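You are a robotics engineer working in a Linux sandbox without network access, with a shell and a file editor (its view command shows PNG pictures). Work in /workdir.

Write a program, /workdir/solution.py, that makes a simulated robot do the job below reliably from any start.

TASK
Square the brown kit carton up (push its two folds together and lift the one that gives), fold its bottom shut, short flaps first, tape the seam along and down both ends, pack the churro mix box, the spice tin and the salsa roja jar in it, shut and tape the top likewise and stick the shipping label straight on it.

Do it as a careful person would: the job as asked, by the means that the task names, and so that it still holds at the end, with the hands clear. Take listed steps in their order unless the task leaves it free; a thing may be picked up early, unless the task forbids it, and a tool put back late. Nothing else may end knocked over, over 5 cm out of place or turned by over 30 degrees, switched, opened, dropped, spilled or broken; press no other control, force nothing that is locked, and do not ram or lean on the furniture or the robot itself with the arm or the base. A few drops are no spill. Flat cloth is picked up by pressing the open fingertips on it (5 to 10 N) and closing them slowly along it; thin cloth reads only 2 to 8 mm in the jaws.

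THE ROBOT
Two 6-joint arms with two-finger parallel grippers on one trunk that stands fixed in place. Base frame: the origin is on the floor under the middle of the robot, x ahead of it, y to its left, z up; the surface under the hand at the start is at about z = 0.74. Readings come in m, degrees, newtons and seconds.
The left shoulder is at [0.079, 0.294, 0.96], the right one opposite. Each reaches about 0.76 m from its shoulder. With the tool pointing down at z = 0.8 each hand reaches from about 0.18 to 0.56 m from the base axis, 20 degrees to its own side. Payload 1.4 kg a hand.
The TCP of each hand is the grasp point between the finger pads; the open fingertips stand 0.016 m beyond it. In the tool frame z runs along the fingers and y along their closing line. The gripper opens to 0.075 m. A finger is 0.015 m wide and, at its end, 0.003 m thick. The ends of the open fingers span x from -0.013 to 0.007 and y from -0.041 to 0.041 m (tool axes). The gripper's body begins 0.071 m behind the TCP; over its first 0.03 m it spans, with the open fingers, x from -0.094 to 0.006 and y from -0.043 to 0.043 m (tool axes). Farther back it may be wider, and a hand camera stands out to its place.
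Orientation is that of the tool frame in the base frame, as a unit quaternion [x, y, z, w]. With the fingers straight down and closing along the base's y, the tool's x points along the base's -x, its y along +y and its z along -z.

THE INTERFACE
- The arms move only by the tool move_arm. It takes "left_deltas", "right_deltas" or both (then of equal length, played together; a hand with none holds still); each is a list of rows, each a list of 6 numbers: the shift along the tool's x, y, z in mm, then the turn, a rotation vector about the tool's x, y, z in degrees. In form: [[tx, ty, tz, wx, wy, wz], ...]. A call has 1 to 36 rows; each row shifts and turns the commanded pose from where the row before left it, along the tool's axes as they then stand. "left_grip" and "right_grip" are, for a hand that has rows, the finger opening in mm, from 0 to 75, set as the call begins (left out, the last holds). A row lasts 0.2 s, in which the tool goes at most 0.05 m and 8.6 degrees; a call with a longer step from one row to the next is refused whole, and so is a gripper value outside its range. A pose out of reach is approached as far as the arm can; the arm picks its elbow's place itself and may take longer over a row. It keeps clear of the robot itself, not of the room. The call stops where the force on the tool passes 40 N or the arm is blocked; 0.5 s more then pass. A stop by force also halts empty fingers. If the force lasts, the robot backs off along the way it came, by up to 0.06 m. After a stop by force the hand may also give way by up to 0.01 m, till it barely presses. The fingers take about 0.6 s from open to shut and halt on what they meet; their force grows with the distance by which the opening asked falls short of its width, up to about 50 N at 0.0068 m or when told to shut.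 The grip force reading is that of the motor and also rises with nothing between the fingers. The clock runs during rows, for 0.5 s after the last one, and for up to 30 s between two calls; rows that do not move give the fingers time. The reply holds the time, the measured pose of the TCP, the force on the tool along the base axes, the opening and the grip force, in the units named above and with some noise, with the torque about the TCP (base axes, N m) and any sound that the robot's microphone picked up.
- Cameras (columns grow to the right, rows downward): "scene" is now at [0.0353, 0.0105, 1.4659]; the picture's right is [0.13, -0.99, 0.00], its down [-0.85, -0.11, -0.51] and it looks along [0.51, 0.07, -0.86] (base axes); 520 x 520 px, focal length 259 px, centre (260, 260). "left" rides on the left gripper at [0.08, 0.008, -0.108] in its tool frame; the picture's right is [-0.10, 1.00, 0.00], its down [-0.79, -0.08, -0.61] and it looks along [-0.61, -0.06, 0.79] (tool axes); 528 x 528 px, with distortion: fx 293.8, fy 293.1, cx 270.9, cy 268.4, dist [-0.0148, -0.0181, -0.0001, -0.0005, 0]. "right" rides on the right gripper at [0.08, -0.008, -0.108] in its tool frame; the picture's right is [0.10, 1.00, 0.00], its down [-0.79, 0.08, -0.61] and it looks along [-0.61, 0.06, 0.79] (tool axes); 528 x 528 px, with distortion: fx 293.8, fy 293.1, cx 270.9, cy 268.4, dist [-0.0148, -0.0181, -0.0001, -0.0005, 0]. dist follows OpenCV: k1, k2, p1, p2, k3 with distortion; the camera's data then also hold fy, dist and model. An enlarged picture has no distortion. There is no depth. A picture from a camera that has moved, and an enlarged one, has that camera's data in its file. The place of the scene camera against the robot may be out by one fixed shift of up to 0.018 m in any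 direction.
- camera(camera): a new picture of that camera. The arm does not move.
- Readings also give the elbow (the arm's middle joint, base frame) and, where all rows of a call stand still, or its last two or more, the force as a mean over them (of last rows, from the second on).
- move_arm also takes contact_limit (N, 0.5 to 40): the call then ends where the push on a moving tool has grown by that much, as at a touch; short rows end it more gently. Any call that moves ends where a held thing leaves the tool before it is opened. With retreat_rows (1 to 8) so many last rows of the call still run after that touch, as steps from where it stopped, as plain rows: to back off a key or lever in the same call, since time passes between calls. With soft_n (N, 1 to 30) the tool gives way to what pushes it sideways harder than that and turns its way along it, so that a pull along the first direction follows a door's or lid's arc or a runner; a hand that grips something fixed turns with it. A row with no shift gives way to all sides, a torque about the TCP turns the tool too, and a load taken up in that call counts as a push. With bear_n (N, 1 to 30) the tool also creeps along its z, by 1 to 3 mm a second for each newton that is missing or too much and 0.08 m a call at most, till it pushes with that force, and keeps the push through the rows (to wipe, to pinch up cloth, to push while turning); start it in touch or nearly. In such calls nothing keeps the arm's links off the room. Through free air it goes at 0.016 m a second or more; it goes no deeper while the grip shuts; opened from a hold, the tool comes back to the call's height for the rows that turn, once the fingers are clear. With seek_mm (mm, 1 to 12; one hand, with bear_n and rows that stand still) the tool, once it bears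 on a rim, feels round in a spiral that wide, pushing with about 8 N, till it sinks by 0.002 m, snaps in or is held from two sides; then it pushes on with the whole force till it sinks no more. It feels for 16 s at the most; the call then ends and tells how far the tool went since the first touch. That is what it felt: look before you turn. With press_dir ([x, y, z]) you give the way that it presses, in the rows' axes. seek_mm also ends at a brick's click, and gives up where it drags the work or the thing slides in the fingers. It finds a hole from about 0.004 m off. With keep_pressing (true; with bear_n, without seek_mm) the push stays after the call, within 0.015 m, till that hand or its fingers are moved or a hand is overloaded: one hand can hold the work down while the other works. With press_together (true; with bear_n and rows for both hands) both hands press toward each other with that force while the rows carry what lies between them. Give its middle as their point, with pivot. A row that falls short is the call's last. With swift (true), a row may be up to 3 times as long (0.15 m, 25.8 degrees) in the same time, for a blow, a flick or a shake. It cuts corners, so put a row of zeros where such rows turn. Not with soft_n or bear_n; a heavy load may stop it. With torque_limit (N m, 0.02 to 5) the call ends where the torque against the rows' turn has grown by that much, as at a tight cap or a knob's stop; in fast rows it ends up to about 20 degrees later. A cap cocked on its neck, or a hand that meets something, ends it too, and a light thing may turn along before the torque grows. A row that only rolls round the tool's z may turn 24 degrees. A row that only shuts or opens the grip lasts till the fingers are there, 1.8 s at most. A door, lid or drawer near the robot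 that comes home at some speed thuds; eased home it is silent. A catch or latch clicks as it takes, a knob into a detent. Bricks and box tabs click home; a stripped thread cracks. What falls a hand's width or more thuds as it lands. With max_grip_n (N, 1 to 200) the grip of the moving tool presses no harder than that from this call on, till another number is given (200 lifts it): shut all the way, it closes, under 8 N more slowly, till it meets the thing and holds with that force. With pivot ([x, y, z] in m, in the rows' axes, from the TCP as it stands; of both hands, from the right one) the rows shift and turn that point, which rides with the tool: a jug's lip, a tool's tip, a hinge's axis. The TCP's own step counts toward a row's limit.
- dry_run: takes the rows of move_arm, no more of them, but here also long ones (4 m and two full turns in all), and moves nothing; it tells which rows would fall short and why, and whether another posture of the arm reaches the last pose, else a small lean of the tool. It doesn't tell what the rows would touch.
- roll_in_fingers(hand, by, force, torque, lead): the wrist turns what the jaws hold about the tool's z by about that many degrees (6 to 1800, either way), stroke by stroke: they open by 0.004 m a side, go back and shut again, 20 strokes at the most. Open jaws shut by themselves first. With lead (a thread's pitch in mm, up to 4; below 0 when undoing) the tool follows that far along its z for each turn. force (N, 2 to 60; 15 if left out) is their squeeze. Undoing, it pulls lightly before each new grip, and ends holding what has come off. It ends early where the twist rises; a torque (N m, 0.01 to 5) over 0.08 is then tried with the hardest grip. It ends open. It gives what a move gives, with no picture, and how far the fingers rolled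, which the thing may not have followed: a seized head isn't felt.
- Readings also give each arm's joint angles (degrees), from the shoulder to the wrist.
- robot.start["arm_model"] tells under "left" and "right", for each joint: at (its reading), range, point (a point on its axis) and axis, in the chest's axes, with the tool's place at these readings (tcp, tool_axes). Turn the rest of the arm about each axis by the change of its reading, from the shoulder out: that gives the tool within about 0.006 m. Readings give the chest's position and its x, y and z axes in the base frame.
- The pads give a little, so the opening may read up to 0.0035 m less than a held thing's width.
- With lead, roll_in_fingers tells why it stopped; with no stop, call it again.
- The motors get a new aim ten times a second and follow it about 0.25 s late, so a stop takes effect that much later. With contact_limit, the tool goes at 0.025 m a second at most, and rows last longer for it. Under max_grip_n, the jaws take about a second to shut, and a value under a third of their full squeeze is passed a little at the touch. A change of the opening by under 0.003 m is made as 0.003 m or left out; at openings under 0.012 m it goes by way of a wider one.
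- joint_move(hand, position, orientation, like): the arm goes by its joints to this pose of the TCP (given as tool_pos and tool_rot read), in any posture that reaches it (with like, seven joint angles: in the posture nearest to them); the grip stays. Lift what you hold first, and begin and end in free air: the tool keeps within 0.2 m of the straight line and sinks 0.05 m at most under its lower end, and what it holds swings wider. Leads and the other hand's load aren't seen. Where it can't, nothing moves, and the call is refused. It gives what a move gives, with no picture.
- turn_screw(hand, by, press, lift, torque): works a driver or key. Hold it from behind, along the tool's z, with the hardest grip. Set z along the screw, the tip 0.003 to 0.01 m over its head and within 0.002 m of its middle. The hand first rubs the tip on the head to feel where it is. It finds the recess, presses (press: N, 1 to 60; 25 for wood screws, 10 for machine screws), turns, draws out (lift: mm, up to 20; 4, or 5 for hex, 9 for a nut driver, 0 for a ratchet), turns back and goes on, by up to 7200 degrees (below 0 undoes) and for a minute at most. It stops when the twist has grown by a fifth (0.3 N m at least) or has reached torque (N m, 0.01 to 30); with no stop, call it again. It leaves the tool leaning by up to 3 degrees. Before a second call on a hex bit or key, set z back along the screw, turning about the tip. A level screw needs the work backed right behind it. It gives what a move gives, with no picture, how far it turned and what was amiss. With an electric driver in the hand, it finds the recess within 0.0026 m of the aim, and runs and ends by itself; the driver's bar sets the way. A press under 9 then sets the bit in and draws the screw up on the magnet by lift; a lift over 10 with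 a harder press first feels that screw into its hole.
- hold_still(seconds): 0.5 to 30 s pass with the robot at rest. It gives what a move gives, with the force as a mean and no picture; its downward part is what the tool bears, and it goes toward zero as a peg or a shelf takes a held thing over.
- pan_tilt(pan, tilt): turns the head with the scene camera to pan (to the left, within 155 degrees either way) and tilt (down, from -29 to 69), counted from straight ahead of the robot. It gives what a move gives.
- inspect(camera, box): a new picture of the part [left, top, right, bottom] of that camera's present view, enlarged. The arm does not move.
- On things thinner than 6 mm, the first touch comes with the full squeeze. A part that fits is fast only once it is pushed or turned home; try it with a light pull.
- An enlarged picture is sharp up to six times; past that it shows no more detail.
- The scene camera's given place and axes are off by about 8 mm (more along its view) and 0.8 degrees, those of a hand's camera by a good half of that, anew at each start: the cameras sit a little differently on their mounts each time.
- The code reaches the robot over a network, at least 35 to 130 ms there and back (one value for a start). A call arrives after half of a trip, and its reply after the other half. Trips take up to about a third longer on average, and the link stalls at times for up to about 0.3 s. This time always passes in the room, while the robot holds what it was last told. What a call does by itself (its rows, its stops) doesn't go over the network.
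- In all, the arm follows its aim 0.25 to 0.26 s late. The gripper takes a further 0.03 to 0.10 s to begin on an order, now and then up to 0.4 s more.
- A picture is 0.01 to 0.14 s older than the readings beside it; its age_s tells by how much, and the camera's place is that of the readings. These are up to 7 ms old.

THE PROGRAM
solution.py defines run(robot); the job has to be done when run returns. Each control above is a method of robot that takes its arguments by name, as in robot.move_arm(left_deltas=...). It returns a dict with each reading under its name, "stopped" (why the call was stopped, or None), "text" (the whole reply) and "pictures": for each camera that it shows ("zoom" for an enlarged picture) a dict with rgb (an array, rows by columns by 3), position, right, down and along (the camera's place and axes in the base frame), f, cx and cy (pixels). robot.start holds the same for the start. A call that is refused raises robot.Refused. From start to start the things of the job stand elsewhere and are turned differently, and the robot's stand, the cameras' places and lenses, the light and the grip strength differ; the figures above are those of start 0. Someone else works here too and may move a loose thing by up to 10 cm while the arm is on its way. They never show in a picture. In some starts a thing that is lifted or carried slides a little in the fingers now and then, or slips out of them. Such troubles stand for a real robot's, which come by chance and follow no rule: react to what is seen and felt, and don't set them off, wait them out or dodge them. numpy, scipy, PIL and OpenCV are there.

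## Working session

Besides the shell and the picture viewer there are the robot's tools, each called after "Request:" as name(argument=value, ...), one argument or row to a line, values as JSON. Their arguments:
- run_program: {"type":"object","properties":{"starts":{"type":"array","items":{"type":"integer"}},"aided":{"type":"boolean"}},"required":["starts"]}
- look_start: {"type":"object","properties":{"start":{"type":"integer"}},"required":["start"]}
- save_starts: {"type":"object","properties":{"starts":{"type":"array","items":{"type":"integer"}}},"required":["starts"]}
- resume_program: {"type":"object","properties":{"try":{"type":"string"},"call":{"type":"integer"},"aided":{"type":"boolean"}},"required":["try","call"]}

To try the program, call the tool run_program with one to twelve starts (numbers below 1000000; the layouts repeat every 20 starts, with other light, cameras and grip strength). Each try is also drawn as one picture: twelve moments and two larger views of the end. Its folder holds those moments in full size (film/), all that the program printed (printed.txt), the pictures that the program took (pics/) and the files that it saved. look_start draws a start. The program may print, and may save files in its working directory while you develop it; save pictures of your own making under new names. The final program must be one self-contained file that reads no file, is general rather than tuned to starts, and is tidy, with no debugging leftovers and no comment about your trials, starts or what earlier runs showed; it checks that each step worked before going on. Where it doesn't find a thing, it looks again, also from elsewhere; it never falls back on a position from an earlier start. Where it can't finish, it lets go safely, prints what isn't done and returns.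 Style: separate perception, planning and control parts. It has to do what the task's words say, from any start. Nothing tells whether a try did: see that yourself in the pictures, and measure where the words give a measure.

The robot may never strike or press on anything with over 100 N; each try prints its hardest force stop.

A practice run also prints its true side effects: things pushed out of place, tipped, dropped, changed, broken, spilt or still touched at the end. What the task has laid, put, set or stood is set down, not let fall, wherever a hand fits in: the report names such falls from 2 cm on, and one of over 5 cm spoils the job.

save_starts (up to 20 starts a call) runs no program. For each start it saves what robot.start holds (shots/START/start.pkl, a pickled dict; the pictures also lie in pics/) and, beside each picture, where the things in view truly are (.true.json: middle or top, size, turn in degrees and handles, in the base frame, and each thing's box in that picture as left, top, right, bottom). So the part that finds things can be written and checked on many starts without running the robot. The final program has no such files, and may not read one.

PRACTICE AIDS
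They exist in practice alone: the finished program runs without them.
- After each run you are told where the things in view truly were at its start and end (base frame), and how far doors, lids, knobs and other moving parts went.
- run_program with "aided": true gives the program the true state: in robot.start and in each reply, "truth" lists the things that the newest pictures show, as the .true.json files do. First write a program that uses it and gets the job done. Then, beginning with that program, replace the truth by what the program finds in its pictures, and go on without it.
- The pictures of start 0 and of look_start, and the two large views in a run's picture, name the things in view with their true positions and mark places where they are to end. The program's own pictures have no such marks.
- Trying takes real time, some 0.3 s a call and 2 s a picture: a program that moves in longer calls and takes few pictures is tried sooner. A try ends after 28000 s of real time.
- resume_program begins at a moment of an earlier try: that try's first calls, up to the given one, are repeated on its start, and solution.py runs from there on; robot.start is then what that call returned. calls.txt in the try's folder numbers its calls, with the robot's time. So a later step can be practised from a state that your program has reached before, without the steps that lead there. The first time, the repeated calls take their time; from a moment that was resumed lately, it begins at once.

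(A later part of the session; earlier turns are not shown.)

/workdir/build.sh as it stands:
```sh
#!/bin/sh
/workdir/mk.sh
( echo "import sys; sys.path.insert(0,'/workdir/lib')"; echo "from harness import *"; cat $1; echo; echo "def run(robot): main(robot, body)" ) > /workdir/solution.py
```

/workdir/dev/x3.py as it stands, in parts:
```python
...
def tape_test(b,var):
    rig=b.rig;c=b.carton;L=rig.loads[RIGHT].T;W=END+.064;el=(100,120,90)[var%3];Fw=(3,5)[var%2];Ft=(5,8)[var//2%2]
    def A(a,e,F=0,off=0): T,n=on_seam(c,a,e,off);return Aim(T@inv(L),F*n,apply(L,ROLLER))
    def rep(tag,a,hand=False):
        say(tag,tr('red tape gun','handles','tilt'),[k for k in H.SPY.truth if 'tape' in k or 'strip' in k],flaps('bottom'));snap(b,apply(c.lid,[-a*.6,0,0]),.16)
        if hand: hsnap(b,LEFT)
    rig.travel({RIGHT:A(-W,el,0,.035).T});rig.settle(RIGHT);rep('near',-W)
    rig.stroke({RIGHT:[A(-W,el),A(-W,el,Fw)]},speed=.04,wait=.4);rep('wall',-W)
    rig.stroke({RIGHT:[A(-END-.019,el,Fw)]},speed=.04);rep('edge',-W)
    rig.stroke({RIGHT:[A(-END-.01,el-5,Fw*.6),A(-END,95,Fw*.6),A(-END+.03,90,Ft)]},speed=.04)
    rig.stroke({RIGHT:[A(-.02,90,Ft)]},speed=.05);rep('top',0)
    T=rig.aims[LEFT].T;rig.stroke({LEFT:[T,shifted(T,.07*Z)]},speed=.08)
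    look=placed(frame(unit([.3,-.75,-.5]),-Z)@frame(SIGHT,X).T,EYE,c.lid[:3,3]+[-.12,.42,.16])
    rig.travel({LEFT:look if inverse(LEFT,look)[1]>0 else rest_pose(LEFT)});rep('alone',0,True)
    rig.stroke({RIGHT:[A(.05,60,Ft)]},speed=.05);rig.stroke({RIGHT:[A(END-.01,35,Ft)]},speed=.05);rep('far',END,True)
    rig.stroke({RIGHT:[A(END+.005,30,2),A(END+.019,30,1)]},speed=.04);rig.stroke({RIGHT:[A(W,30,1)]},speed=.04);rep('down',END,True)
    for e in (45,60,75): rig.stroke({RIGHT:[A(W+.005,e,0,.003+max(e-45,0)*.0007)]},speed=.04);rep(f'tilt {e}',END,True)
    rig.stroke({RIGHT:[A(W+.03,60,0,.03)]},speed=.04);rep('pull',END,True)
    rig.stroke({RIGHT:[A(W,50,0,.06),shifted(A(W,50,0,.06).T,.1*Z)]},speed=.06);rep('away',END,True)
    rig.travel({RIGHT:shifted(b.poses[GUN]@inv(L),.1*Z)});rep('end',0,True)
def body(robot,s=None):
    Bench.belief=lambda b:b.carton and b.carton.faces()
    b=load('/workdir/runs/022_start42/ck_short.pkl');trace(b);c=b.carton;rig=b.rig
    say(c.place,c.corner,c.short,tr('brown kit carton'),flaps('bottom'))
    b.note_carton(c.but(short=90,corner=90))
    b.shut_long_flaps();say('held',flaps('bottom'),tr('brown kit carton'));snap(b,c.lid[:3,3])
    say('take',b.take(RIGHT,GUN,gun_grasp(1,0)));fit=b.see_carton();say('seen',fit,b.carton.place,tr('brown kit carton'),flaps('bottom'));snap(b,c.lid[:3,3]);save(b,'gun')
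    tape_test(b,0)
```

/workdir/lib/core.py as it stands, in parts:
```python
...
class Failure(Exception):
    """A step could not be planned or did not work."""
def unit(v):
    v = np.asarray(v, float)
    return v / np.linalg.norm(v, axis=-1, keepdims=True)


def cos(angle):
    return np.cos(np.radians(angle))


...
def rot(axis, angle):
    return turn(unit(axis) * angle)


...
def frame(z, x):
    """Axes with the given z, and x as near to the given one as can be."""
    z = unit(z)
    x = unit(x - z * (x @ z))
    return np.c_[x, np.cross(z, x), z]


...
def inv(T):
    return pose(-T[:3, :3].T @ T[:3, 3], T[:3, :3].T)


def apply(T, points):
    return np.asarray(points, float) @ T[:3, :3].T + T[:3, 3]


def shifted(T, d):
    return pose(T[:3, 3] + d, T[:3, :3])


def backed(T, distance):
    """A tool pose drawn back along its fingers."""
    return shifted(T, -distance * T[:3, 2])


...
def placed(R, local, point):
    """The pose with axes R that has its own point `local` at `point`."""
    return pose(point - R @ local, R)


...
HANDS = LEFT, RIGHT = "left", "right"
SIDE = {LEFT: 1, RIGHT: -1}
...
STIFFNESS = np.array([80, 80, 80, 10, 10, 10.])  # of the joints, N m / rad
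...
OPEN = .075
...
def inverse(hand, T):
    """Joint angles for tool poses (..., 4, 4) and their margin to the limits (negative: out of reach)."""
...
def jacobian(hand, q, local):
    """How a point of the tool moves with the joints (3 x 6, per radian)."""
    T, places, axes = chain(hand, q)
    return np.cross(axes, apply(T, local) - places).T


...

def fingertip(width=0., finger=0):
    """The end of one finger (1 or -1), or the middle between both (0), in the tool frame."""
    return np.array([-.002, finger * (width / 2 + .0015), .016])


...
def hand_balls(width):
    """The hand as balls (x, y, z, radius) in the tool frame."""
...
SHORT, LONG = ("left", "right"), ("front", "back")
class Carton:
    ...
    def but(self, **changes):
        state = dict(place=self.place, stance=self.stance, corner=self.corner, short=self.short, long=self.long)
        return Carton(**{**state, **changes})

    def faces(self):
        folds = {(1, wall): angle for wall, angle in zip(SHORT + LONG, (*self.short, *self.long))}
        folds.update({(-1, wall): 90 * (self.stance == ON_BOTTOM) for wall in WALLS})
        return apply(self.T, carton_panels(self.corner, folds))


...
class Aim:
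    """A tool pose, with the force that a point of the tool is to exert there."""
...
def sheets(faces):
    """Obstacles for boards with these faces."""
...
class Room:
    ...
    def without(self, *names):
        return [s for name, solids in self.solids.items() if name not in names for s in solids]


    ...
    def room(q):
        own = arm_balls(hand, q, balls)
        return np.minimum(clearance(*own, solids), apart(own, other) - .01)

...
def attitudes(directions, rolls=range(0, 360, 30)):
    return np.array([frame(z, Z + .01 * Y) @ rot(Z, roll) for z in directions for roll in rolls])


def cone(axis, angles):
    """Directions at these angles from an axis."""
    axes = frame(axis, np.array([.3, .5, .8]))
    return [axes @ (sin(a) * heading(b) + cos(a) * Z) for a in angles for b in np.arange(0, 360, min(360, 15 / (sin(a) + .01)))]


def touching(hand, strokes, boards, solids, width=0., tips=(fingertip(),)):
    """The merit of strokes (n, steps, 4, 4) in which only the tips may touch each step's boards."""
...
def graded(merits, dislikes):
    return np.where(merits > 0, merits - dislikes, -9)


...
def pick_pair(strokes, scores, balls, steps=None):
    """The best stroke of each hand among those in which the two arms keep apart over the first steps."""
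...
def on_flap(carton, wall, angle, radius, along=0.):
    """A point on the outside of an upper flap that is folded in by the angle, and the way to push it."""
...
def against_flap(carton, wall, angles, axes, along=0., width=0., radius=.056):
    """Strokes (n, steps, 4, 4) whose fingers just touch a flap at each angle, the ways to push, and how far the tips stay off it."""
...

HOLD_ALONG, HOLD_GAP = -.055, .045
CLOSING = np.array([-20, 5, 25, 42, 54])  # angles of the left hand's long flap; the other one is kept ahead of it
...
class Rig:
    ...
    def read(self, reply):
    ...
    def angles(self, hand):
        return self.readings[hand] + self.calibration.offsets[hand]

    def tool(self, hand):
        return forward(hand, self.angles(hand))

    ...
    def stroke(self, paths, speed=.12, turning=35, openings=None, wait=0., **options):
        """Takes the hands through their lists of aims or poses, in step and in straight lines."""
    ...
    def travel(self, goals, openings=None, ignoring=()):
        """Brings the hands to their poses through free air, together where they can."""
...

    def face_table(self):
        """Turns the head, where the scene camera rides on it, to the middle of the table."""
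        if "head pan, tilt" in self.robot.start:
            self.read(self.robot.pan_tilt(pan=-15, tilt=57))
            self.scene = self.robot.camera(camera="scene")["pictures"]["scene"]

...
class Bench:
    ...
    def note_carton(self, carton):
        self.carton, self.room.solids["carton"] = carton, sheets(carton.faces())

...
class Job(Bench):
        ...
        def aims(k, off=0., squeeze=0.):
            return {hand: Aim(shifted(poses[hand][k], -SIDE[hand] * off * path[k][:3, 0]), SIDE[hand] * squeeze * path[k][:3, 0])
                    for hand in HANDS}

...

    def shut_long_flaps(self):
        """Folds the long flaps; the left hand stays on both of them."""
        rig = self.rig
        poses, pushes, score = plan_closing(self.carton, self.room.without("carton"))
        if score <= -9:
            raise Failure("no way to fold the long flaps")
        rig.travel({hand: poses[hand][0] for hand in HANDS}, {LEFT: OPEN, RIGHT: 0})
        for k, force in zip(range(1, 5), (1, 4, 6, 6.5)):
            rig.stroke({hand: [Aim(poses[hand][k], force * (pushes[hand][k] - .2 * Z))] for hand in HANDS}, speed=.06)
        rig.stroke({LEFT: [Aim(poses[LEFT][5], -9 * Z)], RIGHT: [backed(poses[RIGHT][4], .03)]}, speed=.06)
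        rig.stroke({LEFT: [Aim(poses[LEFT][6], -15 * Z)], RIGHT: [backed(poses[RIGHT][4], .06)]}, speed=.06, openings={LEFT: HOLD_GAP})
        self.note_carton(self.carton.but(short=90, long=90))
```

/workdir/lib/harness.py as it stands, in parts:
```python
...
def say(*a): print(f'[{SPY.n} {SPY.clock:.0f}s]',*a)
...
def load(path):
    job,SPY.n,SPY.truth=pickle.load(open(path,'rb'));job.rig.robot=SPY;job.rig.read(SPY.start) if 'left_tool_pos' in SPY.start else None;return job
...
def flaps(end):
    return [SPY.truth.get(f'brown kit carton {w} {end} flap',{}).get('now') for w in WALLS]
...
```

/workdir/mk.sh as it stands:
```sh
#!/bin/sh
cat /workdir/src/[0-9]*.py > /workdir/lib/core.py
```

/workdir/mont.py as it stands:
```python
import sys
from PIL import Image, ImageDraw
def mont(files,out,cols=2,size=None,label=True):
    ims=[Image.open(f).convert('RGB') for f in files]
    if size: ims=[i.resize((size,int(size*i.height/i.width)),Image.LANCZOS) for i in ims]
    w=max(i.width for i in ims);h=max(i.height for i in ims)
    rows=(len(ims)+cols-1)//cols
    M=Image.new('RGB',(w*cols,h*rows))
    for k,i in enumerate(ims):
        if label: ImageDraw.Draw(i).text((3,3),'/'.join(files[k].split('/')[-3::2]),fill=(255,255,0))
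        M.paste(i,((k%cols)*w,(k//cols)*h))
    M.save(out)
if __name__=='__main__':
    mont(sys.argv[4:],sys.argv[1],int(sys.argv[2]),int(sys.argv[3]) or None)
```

View /workdir/runs/023_start42/film.png

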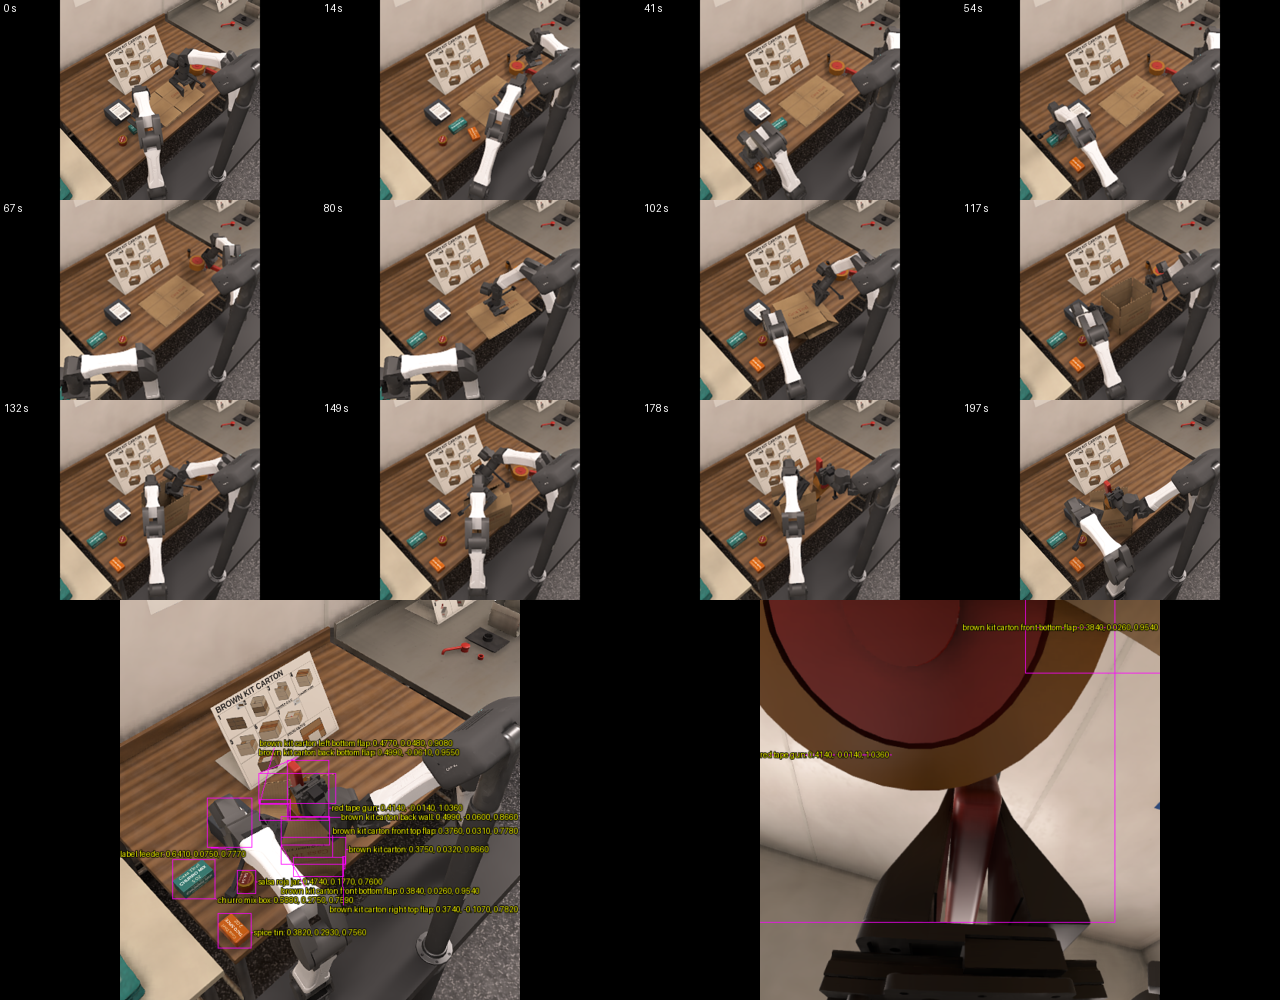

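```bash
cd /workdir; python - <<'E'
import re
p='src/54_carton.py';s=open(p).read()
s=s[:s.index('HOLD_ALONG, HOLD_GAP')]+'''HOLD_ALONG, FLAP_RADIUS = -.055, .058

# Shutting the long flaps: the angle of the left hand's flap and of the other one, the left hand's roll and its opening.
CLOSING = np.array([(-20, -20, 26, OPEN), (5, 6, 26, OPEN), (18, 22, 26, OPEN), (30, 36, 26, OPEN), (42, 50, 22, OPEN),
                    (55, 65, 12, .07), (72, 80, 3, .052), (90, 88, 0, .036)])


def plan_closing(carton, solids, walls=LONG):
    """The right fingertip brings one long flap under the left hand, whose open fingers bring the other and shut both."""
    R, near = carton.lid[:3, :3], 1 if walls[1] == "back" else -1
    boards = [sheets(carton.but(short=90, long=np.maximum(step[1::-1][::near], 0)).faces()) for step in CLOSING]
    strokes, scores, pushes = {}, {}, {}

    wanted = R @ unit([-.6, -.1 * near, -1])
    axes = attitudes(cone(wanted, (0, 12, 24, 36)), range(0, 360, 20))
    strokes[RIGHT], pushes[RIGHT], off = against_flap(carton, walls[0], CLOSING[:, 1], axes[:, None], HOLD_ALONG + .05, 0, FLAP_RADIUS)
    scores[RIGHT] = graded(touching(RIGHT, strokes[RIGHT], boards, solids), 1 - axes[:, :, 2] @ wanted + 30 * off[:, 2:].max(1))

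    points, pushes[LEFT] = map(np.array, zip(*(on_flap(carton, walls[1], angle, FLAP_RADIUS, HOLD_ALONG) for angle in CLOSING[:, 0])))
    styles = np.array(list(itertools.product((10, 20, 30, 40), (-1, 1), (-12, 0, 12))))
    strokes[LEFT] = np.array([[placed(R @ rot(X, near * roll) @ rot(Z, yaw) @ rot(Y, -lean) @ frame(-Z, side * X),
                                      fingertip(width, near * side), point) for (roll, width), point in zip(CLOSING[:, 2:], points)]
                              for lean, side, yaw in styles])
    merits = touching(LEFT, strokes[LEFT], boards[:4], solids, OPEN, [fingertip(OPEN, f) for f in (-1, 1)])
    scores[LEFT] = graded(merits, np.abs(styles - [30, -1, 0]) @ [.01, .1, .01])

    poses, score = pick_pair(strokes, scores, {LEFT: hand_balls(.06), RIGHT: hand_balls(0)})
    return poses, pushes, score
'''
open(p,'w').write(s)

p='src/10_arm.py';s=open(p).read()
s=s.replace('''def fingertip(''','''def compliance(hand, q, local):
    """How far a point of the tool gives way to a force (3 x 3, m / N)."""
    J = jacobian(hand, q, local)
    return J / STIFFNESS @ J.T


def fingertip(''',1)
open(p,'w').write(s)

p='src/60_rig.py';s=open(p).read()
s=s.replace('''    def face_table(self):''','''    def lag(self, hand):
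        """From where the aimed point of the tool is to where it should be."""
        aim = self.aims[hand]
        return apply(aim.T, aim.at) - apply(self.tool(hand), aim.at)

    def lacking(self, hand, push):
        """The force along the push that would take up the hand's lag in that direction."""
        return self.lag(hand) @ push / (push @ compliance(hand, self.angles(hand), self.aims[hand].at) @ push)

    def face_table(self):''',1)
open(p,'w').write(s)

p='src/80_job.py';s=open(p).read()
s=s[:s.index('    def shut_long_flaps')]+'''    def shut_long_flaps(self):
        """Folds the long flaps; the left hand stays on both of them."""
        rig, along = self.rig, self.carton.lid[:3, 0]
        poses, pushes, score = plan_closing(self.carton, self.room.without("carton"))
        if score <= -9:
            raise Failure("no way to fold the long flaps")
        rig.travel({hand: poses[hand][0] for hand in HANDS}, {LEFT: OPEN, RIGHT: 0})
        finger = np.sign(poses[LEFT][0][:3, 1] @ -pushes[LEFT][0])
        forces = dict.fromkeys(HANDS, 7.)
        for k, (angle, _, _, width) in list(enumerate(CLOSING))[1:]:
            tips = {LEFT: fingertip(width, finger), RIGHT: fingertip()}
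            share = min(1, angle / 15)
            rig.stroke({hand: [Aim(poses[hand][k], share * forces[hand] * (pushes[hand][k] + .33 * SIDE[hand] * cos(angle) * along), tips[hand])]
                        for hand in HANDS}, speed=.1, openings={LEFT: width})
            if share == 1:
                forces = {hand: np.clip(forces[hand] + .8 * rig.lacking(hand, pushes[hand][k]), 5, 14) for hand in HANDS}
            print('forces', forces)
        rig.stroke({LEFT: [Aim(poses[LEFT][-1], -(sum(forces.values()) + 1) * Z)], RIGHT: [backed(poses[RIGHT][-1], .05)]}, speed=.08)
        self.note_carton(self.carton.but(short=90, long=90))
'''
open(p,'w').write(s)
E
./build.sh dev/x3.py; python -c "
import sys;sys.path.insert(0,'lib')
import pickle,harness
from core import *
j,n,t=pickle.load(open('runs/022_start42/ck_short.pkl','rb'))
c=j.carton.but(short=90,corner=90)
P,pu,s=plan_closing(c,j.room.without('carton'));print(s)
for h in HANDS:
  print(h,inverse(h,P[h])[0].round(0)[[0,4,7]]);print((inv(c.lid)@P[h][4]).round(2))
  G=c.lid[:3,:3];print((G.T@compliance(h,inverse(h,P[h][4])[0],fingertip())@G*1e3).round(1))
"
```

```text
0.6042613983047931
left [[ 52.   7. 103.  27.  88. -41.]
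 [ 45.  19.  88.  34.  82. -44.]
 [ 40.  40.  63.  55.  69. -42.]]
[[-0.85 -0.21  0.49 -0.07]
 [ 0.02  0.91  0.42 -0.01]
 [-0.53  0.37 -0.76  0.07]
 [ 0.    0.    0.    1.  ]]
[[ 6.2 -0.5  2.4]
 [-0.5  5.9  3.4]
 [ 2.4  3.4  6.8]]
right [[  7.  43.  54.  65.  61.  42.]
 [ 10.  22.  88.  51.  62.  46.]
 [ 11.  19. 100.  41.  62.  47.]]
[[-0.35 -0.77 -0.54  0.  ]
 [-0.93  0.34  0.12  0.03]
 [ 0.09  0.54 -0.83  0.06]
 [ 0.    0.    0.    1.  ]]
[[ 3.9  0.4 -2. ]
 [ 0.4  6.3  0.9]
 [-2.   0.9  4.4]]
```

```bash
cd /workdir; python - <<'E'
s=open('dev/x3.py').read()
s=s.replace("    say('take'","    if min(flaps('bottom')[::2])<80: return\n    say('take'")
s=s.replace("rig.stroke({RIGHT:[A(W,50,0,.06),shifted(A(W,50,0,.06).T,.1*Z)]},speed=.06)","rig.stroke({RIGHT:[A(W,55,0,.05),shifted(A(W,55,0,.05).T,.04*Z)]},speed=.06)")
open('dev/x3.py','w').write(s)
E
./build.sh dev/x3.py
```

```text
(no output)
```

Request:
resume_program(
  try="022_start42",
  call=82,
  aided=true,
)

```text
start 42: the program ran to its end; ended at 209 s after 55 calls; force stops 1, the hardest at 40 N; side effects: tk gun is still touched; picture: runs/024_start42/film.png
truly, at the start (base frame, m): brown kit carton middle [0.5, -0.18, 0.742], turned -90.0 degrees; churro mix box middle [0.492, 0.045, 0.759], turned -94.0 degrees; brown kit carton inside top [0.455, -0.18, 0.818], turned -90.0 degrees; spice tin middle [0.384, 0.017, 0.756], turned -20.0 degrees; salsa roja jar middle [0.474, 0.177, 0.76], turned 121.0 degrees; shipping label middle [0.615, 0.075, 0.815], turned -90.0 degrees; brown kit carton front bottom flap middle [0.411, -0.18, 0.742], turned to 0.0 degrees (shut 90.0, open 0.0); brown kit carton left bottom flap middle [0.415, -0.145, 0.748], turned to 0.0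 degrees (shut 90.0, open 0.0); brown kit carton back bottom flap middle [0.411, -0.33, 0.751], turned to 0.0 degrees (shut 90.0, open 0.0); brown kit carton left wall middle [0.5, -0.145, 0.748], turned to 2.0 degrees (shut 90.0, open 0.0); brown kit carton back wall middle [0.5, -0.33, 0.751], turned to 178.0 degrees (shut 90.0, open 0.0); brown kit carton front top flap middle [0.589, -0.18, 0.742], turned to 0.0 degrees (shut 90.0, open 0.0); brown kit carton left top flap middle [0.585, -0.145, 0.748], turned to 0.0 degrees (shut 90.0, open 0.0); brown kit carton back top flap middle [0.589, -0.33, 0.751], turned to 0.0 degrees (shut 90.0, open 0.0); label feeder middle [0.641, 0.075, 0.777], turned -90.0 degrees; red tape gun middle [0.529, -0.591, 0.769], turned 10.0 degrees
truly, at the end (base frame, m): brown kit carton middle [0.366, 0.047, 0.866], turned -133.0 degrees; churro mix box middle [0.588, 0.275, 0.759], turned -89.0 degrees; spice tin middle [0.382, 0.293, 0.756], turned 0.0 degrees; salsa roja jar middle [0.474, 0.177, 0.76], turned 121.0 degrees; shipping label middle [0.615, 0.075, 0.815], turned -90.0 degrees; red tape gun middle [0.593, -0.505, 0.777], turned 49.0 degrees; brown kit carton front bottom flap middle [0.385, 0.029, 0.945], turned to 42.5 degrees (shut 90.0, open 0.0); brown kit carton left bottom flap middle [0.469, 0.047, 0.91], turned to 94.2 degrees (shut 90.0, open 0.0); brown kit carton left wall middle [0.496, 0.074, 0.866], turned to 87.4 degrees (shut 90.0, open 0.0); brown kit carton back bottom flap middle [0.455, -0.045, 0.945], turned to 42.5 degrees (shut 90.0, open 0.0); brown kit carton right bottom flap middle [0.371, -0.063, 0.91], turned to 94.4 degrees (shut 90.0, open 0.0); brown kit carton front top flap middle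 [0.367, 0.046, 0.778], turned to 1.5 degrees (shut 90.0, open 0.0); brown kit carton right wall middle [0.344, -0.09, 0.866], turned to 87.4 degrees (shut 90.0, open 0.0); brown kit carton left top flap middle [0.496, 0.073, 0.782], turned to 1.2 degrees (shut 90.0, open 0.0); brown kit carton back wall middle [0.474, -0.063, 0.866], turned to 92.6 degrees (shut 90.0, open 0.0); carton leaflet middle [0.839, -0.275, 0.873], turned -90.0 degrees
truly, parts that move: brown kit carton front bottom flap turns from 90 (shut) to 0 (open) degrees: 0 at the start, -1.4 to 90.4 on the way, 42.5 at the end; brown kit carton left bottom flap turns from 90 (shut) to 0 (open) degrees: 0 at the start, 0 to 94.4 on the way, 94.2 at the end; brown kit carton back bottom flap turns from 90 (shut) to 0 (open) degrees: 0 at the start, -1.4 to 90.5 on the way, 42.5 at the end; brown kit carton left wall turns from 90 (shut) to 0 (open) degrees: 2 at the start, 2 to 92.4 on the way, 87.4 at the end; brown kit carton back wall turns from 90 (shut) to 0 (open) degrees: 178 at the start, 87.6 to 178 on the way, 92.6 at the end; brown kit carton front top flap turns from 90 (shut) to 0 (open) degrees: 0 at the start, 0 to 2.2 on the way, 1.5 at the end; brown kit carton left top flap turns from 90 (shut) to 0 (open) degrees: 0 at the start, 0 to 1.2 on the way, 1.2 at the end; brown kit carton back top flap turns from 90 (shut) to 0 (open) degrees: 0 at the start, 0 to 1.1 on the way, 0.8 at the end
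```

```bash
cd /workdir; ./lg 024 42 . 150; ./tr 024 start42 . 200 | sed 's/body.//'
```

```text
[82 142s] [0.41 -0.115 -98.382] 88.87369595401775 [99.433 97.626] [[0.34 -0.103 0.866] -98.0 90] [-1.4 92.5 -1.4 94.4]
forces {'left': 7.0 'right': 7.0}
forces {'left': 6.621150569772048 'right': 6.374654707376555}
forces {'left': 7.373105700125074 'right': 6.6574711280630385}
forces {'left': 7.424889528764754 'right': 6.945436715134921}
forces {'left': 6.910485257297591 'right': 6.653618676226455}
forces {'left': 6.295312851064469 'right': 6.341255717011118}
forces {'left': 6.266891244915087 'right': 5.0}
[91 154s] held [90.4 92.4 90.5 94.3] [[0.33 -0.093 0.866] -109.0 90]
[97 162s] take True
[98 162s] seen 0.36296296296296293 [0.394 -0.118 -106.501] [[0.33 -0.094 0.866] -109.0 90] [90.4 92.4 90.5 94.3]
[99 162s] checkpoint gun
[101 169s] near [[[0.313 -0.343 1.121]] 93] ['red tape gun'] [90.4 92.4 90.5 94.3]
[103 172s] wall [[[0.322 -0.312 1.121]] 93] ['red tape gun'] [90.4 92.4 90.5 94.3]
[105 173s] edge [[[0.323 -0.303 1.176]] 95] ['red tape gun'] [90.4 92.4 90.5 94.3]
[108 178s] top [[[0.361 -0.191 1.158]] 88] ['red tape gun'] [90.4 92.4 90.5 94.3]
[111 182s] alone [[[0.365 -0.17 1.164]] 89] ['red tape gun'] [49.9 92.4 53.4 94.3]
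[115 188s] far [[[0.432 0.067 1.136]] 91] ['red tape gun'] [40.0 93.3 42.6 94.2]
[119 190s] down [[[0.432 0.069 1.134]] 91] ['red tape gun'] [40.1 93.3 42.6 94.2]
[122 192s] tilt 45 [[[0.413 0.019 1.152]] 92] ['red tape gun'] [42.5 96.5 42.6 94.2]
[125 194s] tilt 60 [[[0.401 -0.035 1.16]] 92] ['red tape gun'] [42.5 94.4 42.6 94.2]
[128 196s] tilt 75 [[[0.385 -0.092 1.161]] 92] ['red tape gun'] [42.1 94.4 42.9 94.2]
[131 199s] pull [[[0.406 -0.022 1.154]] 92] ['red tape gun'] [45.1 94.4 41.7 94.2]
[134 201s] away [[[0.408 -0.002 1.214]] 92] ['red tape gun'] [38.3 94.4 42.5 94.2]
 !stopped move_arm stopped in row 36 right hand: the force on the tool passed its limit at 40 N the readings are from after the stop; the commanded po
Traceback most recent call last:
 File "solution.py" line 23 in tape_test
 rig.travel{RIGHT:shiftedb.poses[GUN]@invL.1*Z};rep'end'0True
 File "/workdir/lib/core.py" line 1507 in travel
 self.sendself.pacedcommands pace openings **{"swift": True} if pace > 1 else {}
 File "/workdir/lib/harness.py" line 57 in logged
 try: sendrigcommands*a**k
 File "/workdir/lib/core.py" line 1424 in send
 raise Stoppedself.reply["stopped"]
core.Stopped: stopped in row 36 right hand: the force on the tool passed its limit at 40 N the readings are from after the stop; the commanded pose is
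[137 209s] end
83 145s shut_long_flaps/travel L lag[-1 -0 3] F[-0 -0 1] w75 R lag[1 -3 1] F[1 -3 -1] w0 | [340 -103 866] -98 90 c92 [-1 92 -1 94]  
84 146s shut_long_flaps/stroke L lag[-2 0 -2] F[-2 -4 -2] w75 R lag[3 -2 -2] F[1 6 -0] w0 | [338 -101 866] -103 88 c92 [7 92 8 94]  
85 147s shut_long_flaps/stroke L lag[-4 1 -3] F[-4 -10 0] w75 R lag[5 -2 -8] F[3 7 1] w0 | [331 -95 866] -109 90 c92 [17 92 24 94]  
86 148s shut_long_flaps/stroke L lag[-3 -5 -1] F[-4 -10 2] w75 R lag[5 7 -6] F[0 13 3] w0 | [331 -95 866] -109 90 c92 [24 92 30 94]  
87 149s shut_long_flaps/stroke L lag[-1 -3 -3] F[-4 -10 2] w75 R lag[4 10 -5] F[1 8 3] w0 | [331 -95 866] -109 90 c92 [40 92 43 94]  
88 150s shut_long_flaps/stroke L lag[0 -1 -4] F[2 -3 6] w72 R lag[3 8 -6] F[-1 6 4] w0 | [332 -95 866] -109 90 c92 [55 92 62 94]  
89 152s shut_long_flaps/stroke L lag[2 -2 -4] F[-3 -7 4] w52 R lag[2 10 -4] F[-0 3 4] w0 | [332 -94 866] -109 90 c92 [74 92 76 94]  
90 153s shut_long_flaps/stroke L lag[2 -3 -0] F[-3 -6 4] w38 R lag[4 7 -8] F[0 2 3] w0 | [330 -93 866] -109 90 c92 [89 92 89 94]  
91 154s shut_long_flaps/stroke L lag[1 -4 -3] F[3 0 12] w37 R lag[1 0 -2] F[-1 3 1] w0 | [330 -93 866] -109 90 c91 [90 92 90 94]  
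93 158s take/travel R lag[2 -6 0] F[2 3 -1] w75 | [330 -93 866] -109 90 c91 [90 92 90 94]  
95 159s take/stroke R lag[2 -0 1] F[1 0 1] w75 | [330 -93 866] -109 90 c91 [90 92 90 94]  
96 161s take/grip R lag[1 -1 -1] F[-0 -1 -0] w22 | [330 -93 866] -109 90 c91 [90 92 90 94]  
97 162s take/stroke R lag[-1 1 -1] F[5 8 -5] w22 | [330 -93 866] -109 90 c91 [90 92 90 94]  
100 168s tape_test/travel R lag[4 1 2] F[2 2 -4] w22 | [330 -93 866] -109 90 c91 [90 92 90 94]  
101 169s tape_test/settle R lag[-1 -1 1] F[2 1 -4] w22 | [330 -93 866] -109 90 c91 [90 92 90 94]  
103 172s tape_test/stroke R lag[-5 0 3] F[2 0 -4] w22 | [330 -93 866] -109 90 c91 [90 92 90 94]  
105 173s tape_test/stroke R lag[-29 3 19] F[0 -0 -6] w22 | [330 -93 866] -109 90 c91 [90 92 90 94]  
107 176s tape_test/stroke R lag[38 -15 -28] F[3 1 -4] w22 | [330 -93 866] -109 90 c91 [90 92 90 94]  
108 178s tape_test/stroke R lag[100 -17 -27] F[8 0 0] w22 | [330 -93 866] -109 90 c91 [90 92 90 94]  
110 181s tape_test/stroke L lag[-4 1 1] F[-3 -6 -4] w37 | [351 -46 866] -113 90 c87 [50 92 53 94]  
111 182s tape_test/travel L lag[-1 3 -2] F[1 1 -0] w37 | [351 -45 866] -114 90 c87 [50 92 53 94]  
114 187s tape_test/stroke R lag[6 -3 -16] F[5 -1 -5] w22 | [381 32 866] -126 90 c87 [40 93 43 94]  
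115 188s tape_test/stroke R lag[38 -1 -19] F[4 -1 -5] w22 | [377 37 866] -128 90 c87 [40 93 43 94]  
118 189s tape_test/stroke R lag[59 -1 -7] F[3 0 -3] w22 | [377 37 866] -128 90 c87 [40 93 43 94]  
119 190s tape_test/stroke R lag[58 -1 37] F[2 0 -5] w22 | [377 37 866] -129 90 c87 [40 93 43 94]  
122 192s tape_test/stroke R lag[48 -1 33] F[-5 3 -4] w22 | [377 37 866] -129 90 c87 [42 96 43 94]  
125 194s tape_test/stroke R lag[48 1 34] F[-7 0 -3] w22 | [377 31 867] -127 90 c87 [42 94 43 94]  
128 196s tape_test/stroke R lag[45 3 48] F[-2 -1 -1] w22 | [373 24 869] -124 91 c87 [42 94 43 94]  
131 199s tape_test/stroke R lag[48 2 54] F[4 -0 -3] w22 | [375 35 866] -125 90 c87 [45 94 42 94]  
134 201s tape_test/stroke R lag[157 1 63] F[-0 -1 -6] w22 | [366 47 866] -133 90 c87 [38 94 42 94]  
137 209s tape_test/travel R lag[0 0 0] F[4 7 1] w22 | [366 47 866] -133 90 c87 [42 94 42 94]  stopped in row 36 (right hand): the force on the tool passed its limit at 40 N (the readings are from
```

```bash
cd /workdir; ls runs/024_start42/snap*; cd runs/024_start42; python ../../mont.py ../../m.png 3 500 $(ls snap_*.png | grep -v h.png | head -6)
```

```text
runs/024_start42/snap_092.png
runs/024_start42/snap_099.png
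runs/024_start42/snap_102.png
runs/024_start42/snap_104.png
runs/024_start42/snap_106.png
runs/024_start42/snap_109.png
runs/024_start42/snap_112.png
runs/024_start42/snap_113h.png
runs/024_start42/snap_116.png
runs/024_start42/snap_117h.png
runs/024_start42/snap_120.png
runs/024_start42/snap_121h.png
runs/024_start42/snap_123.png
runs/024_start42/snap_124h.png
runs/024_start42/snap_126.png
runs/024_start42/snap_127h.png
runs/024_start42/snap_129.png
runs/024_start42/snap_130h.png
runs/024_start42/snap_132.png
runs/024_start42/snap_133h.png
runs/024_start42/snap_135.png
runs/024_start42/snap_136h.png
```

View /workdir/m.png

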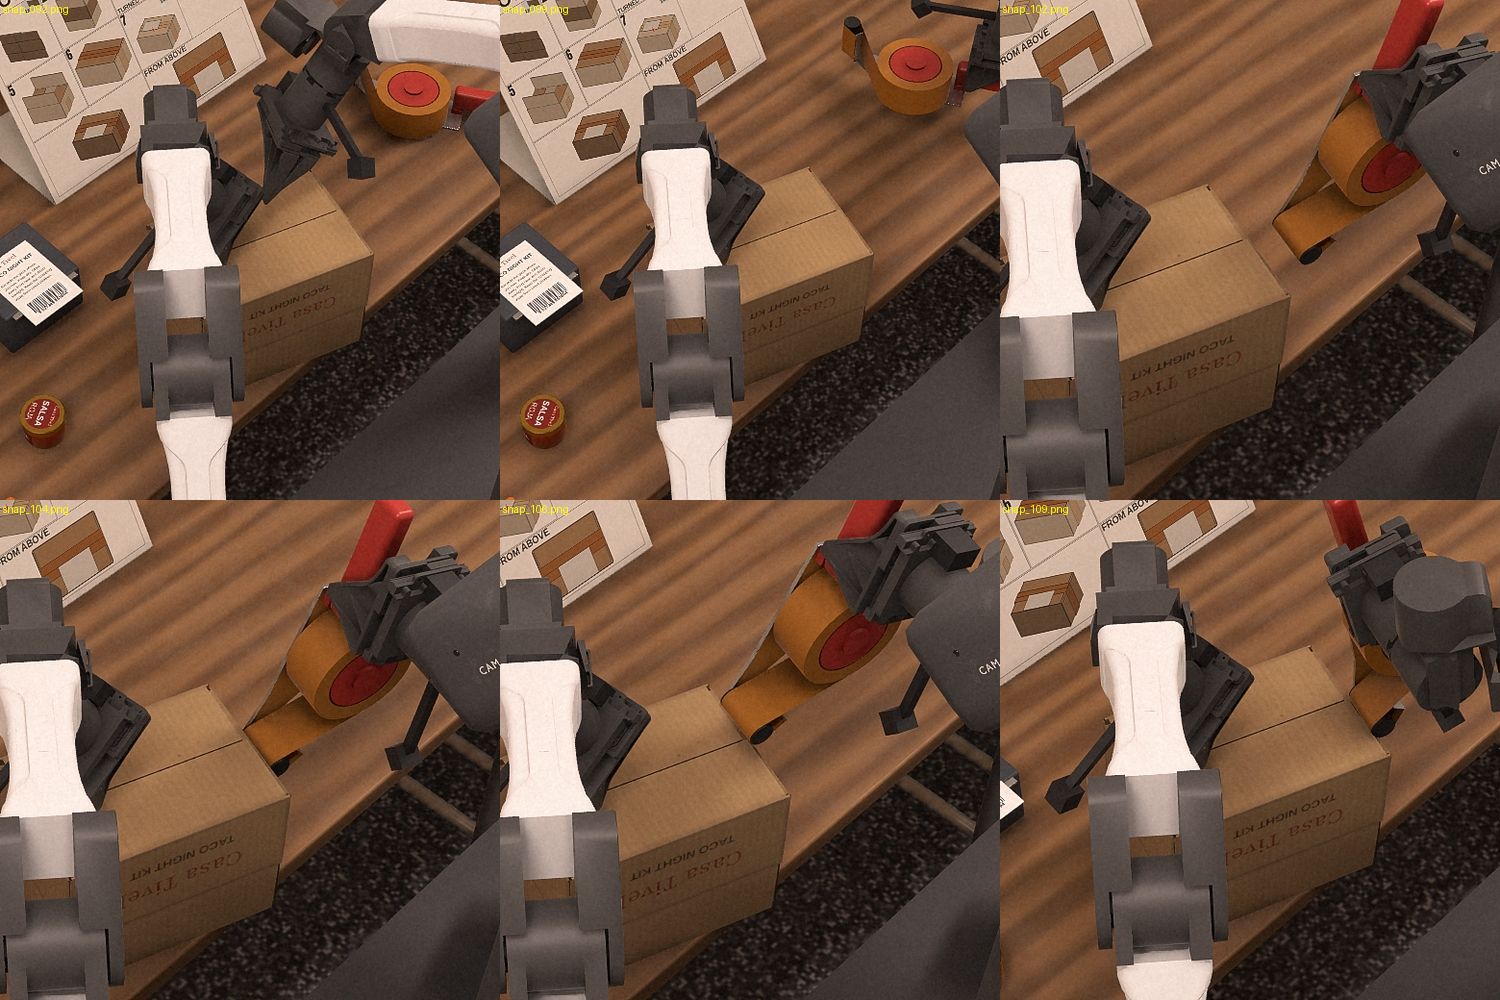

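```bash
cd /workdir/runs/024_start42; python - <<'E'
import cv2,numpy as np
ims=[]
for n,(x,y) in (('102',(.62,.42)),('104',(.55,.48)),('106',(.5,.42)),('109',(.74,.42))):
    im=cv2.imread(f'snap_{n}.png');h,w=im.shape[:2];r=int(.17*w);cx,cy=int(x*w),int(y*h)
    ims.append(cv2.resize(im[cy-r:cy+r,cx-r:cx+r],(380,380),interpolation=cv2.INTER_CUBIC))
a=np.hstack(ims)
b=np.hstack([cv2.resize(cv2.imread(f'snap_{n}h.png'),(380,380)) for n in (113,117,127,136)])
cv2.imwrite('../../m.png',np.vstack([a,b]));print(im.shape)
E
```

```text
(520, 520, 3)
```

View /workdir/m.png

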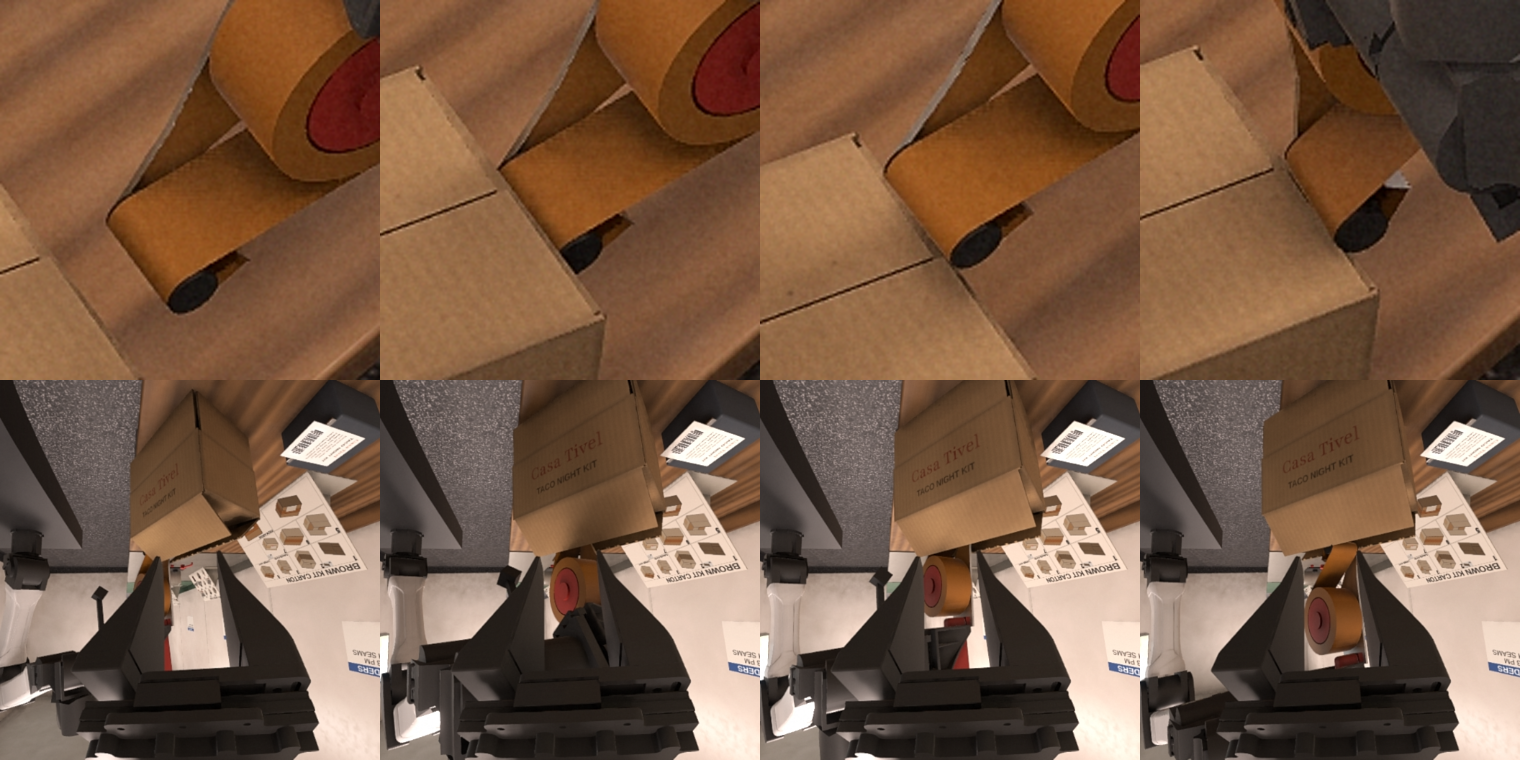

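```bash
cd /workdir/runs/024_start42; ls film | tail -3; python ../../mont.py ../../m.png 3 500 snap_112.png snap_116.png snap_123.png snap_132.png snap_135.png film/$(ls film | grep -v json | tail -1)
```

```text
09_209s.png
10_209s.png
11_209s.png
```

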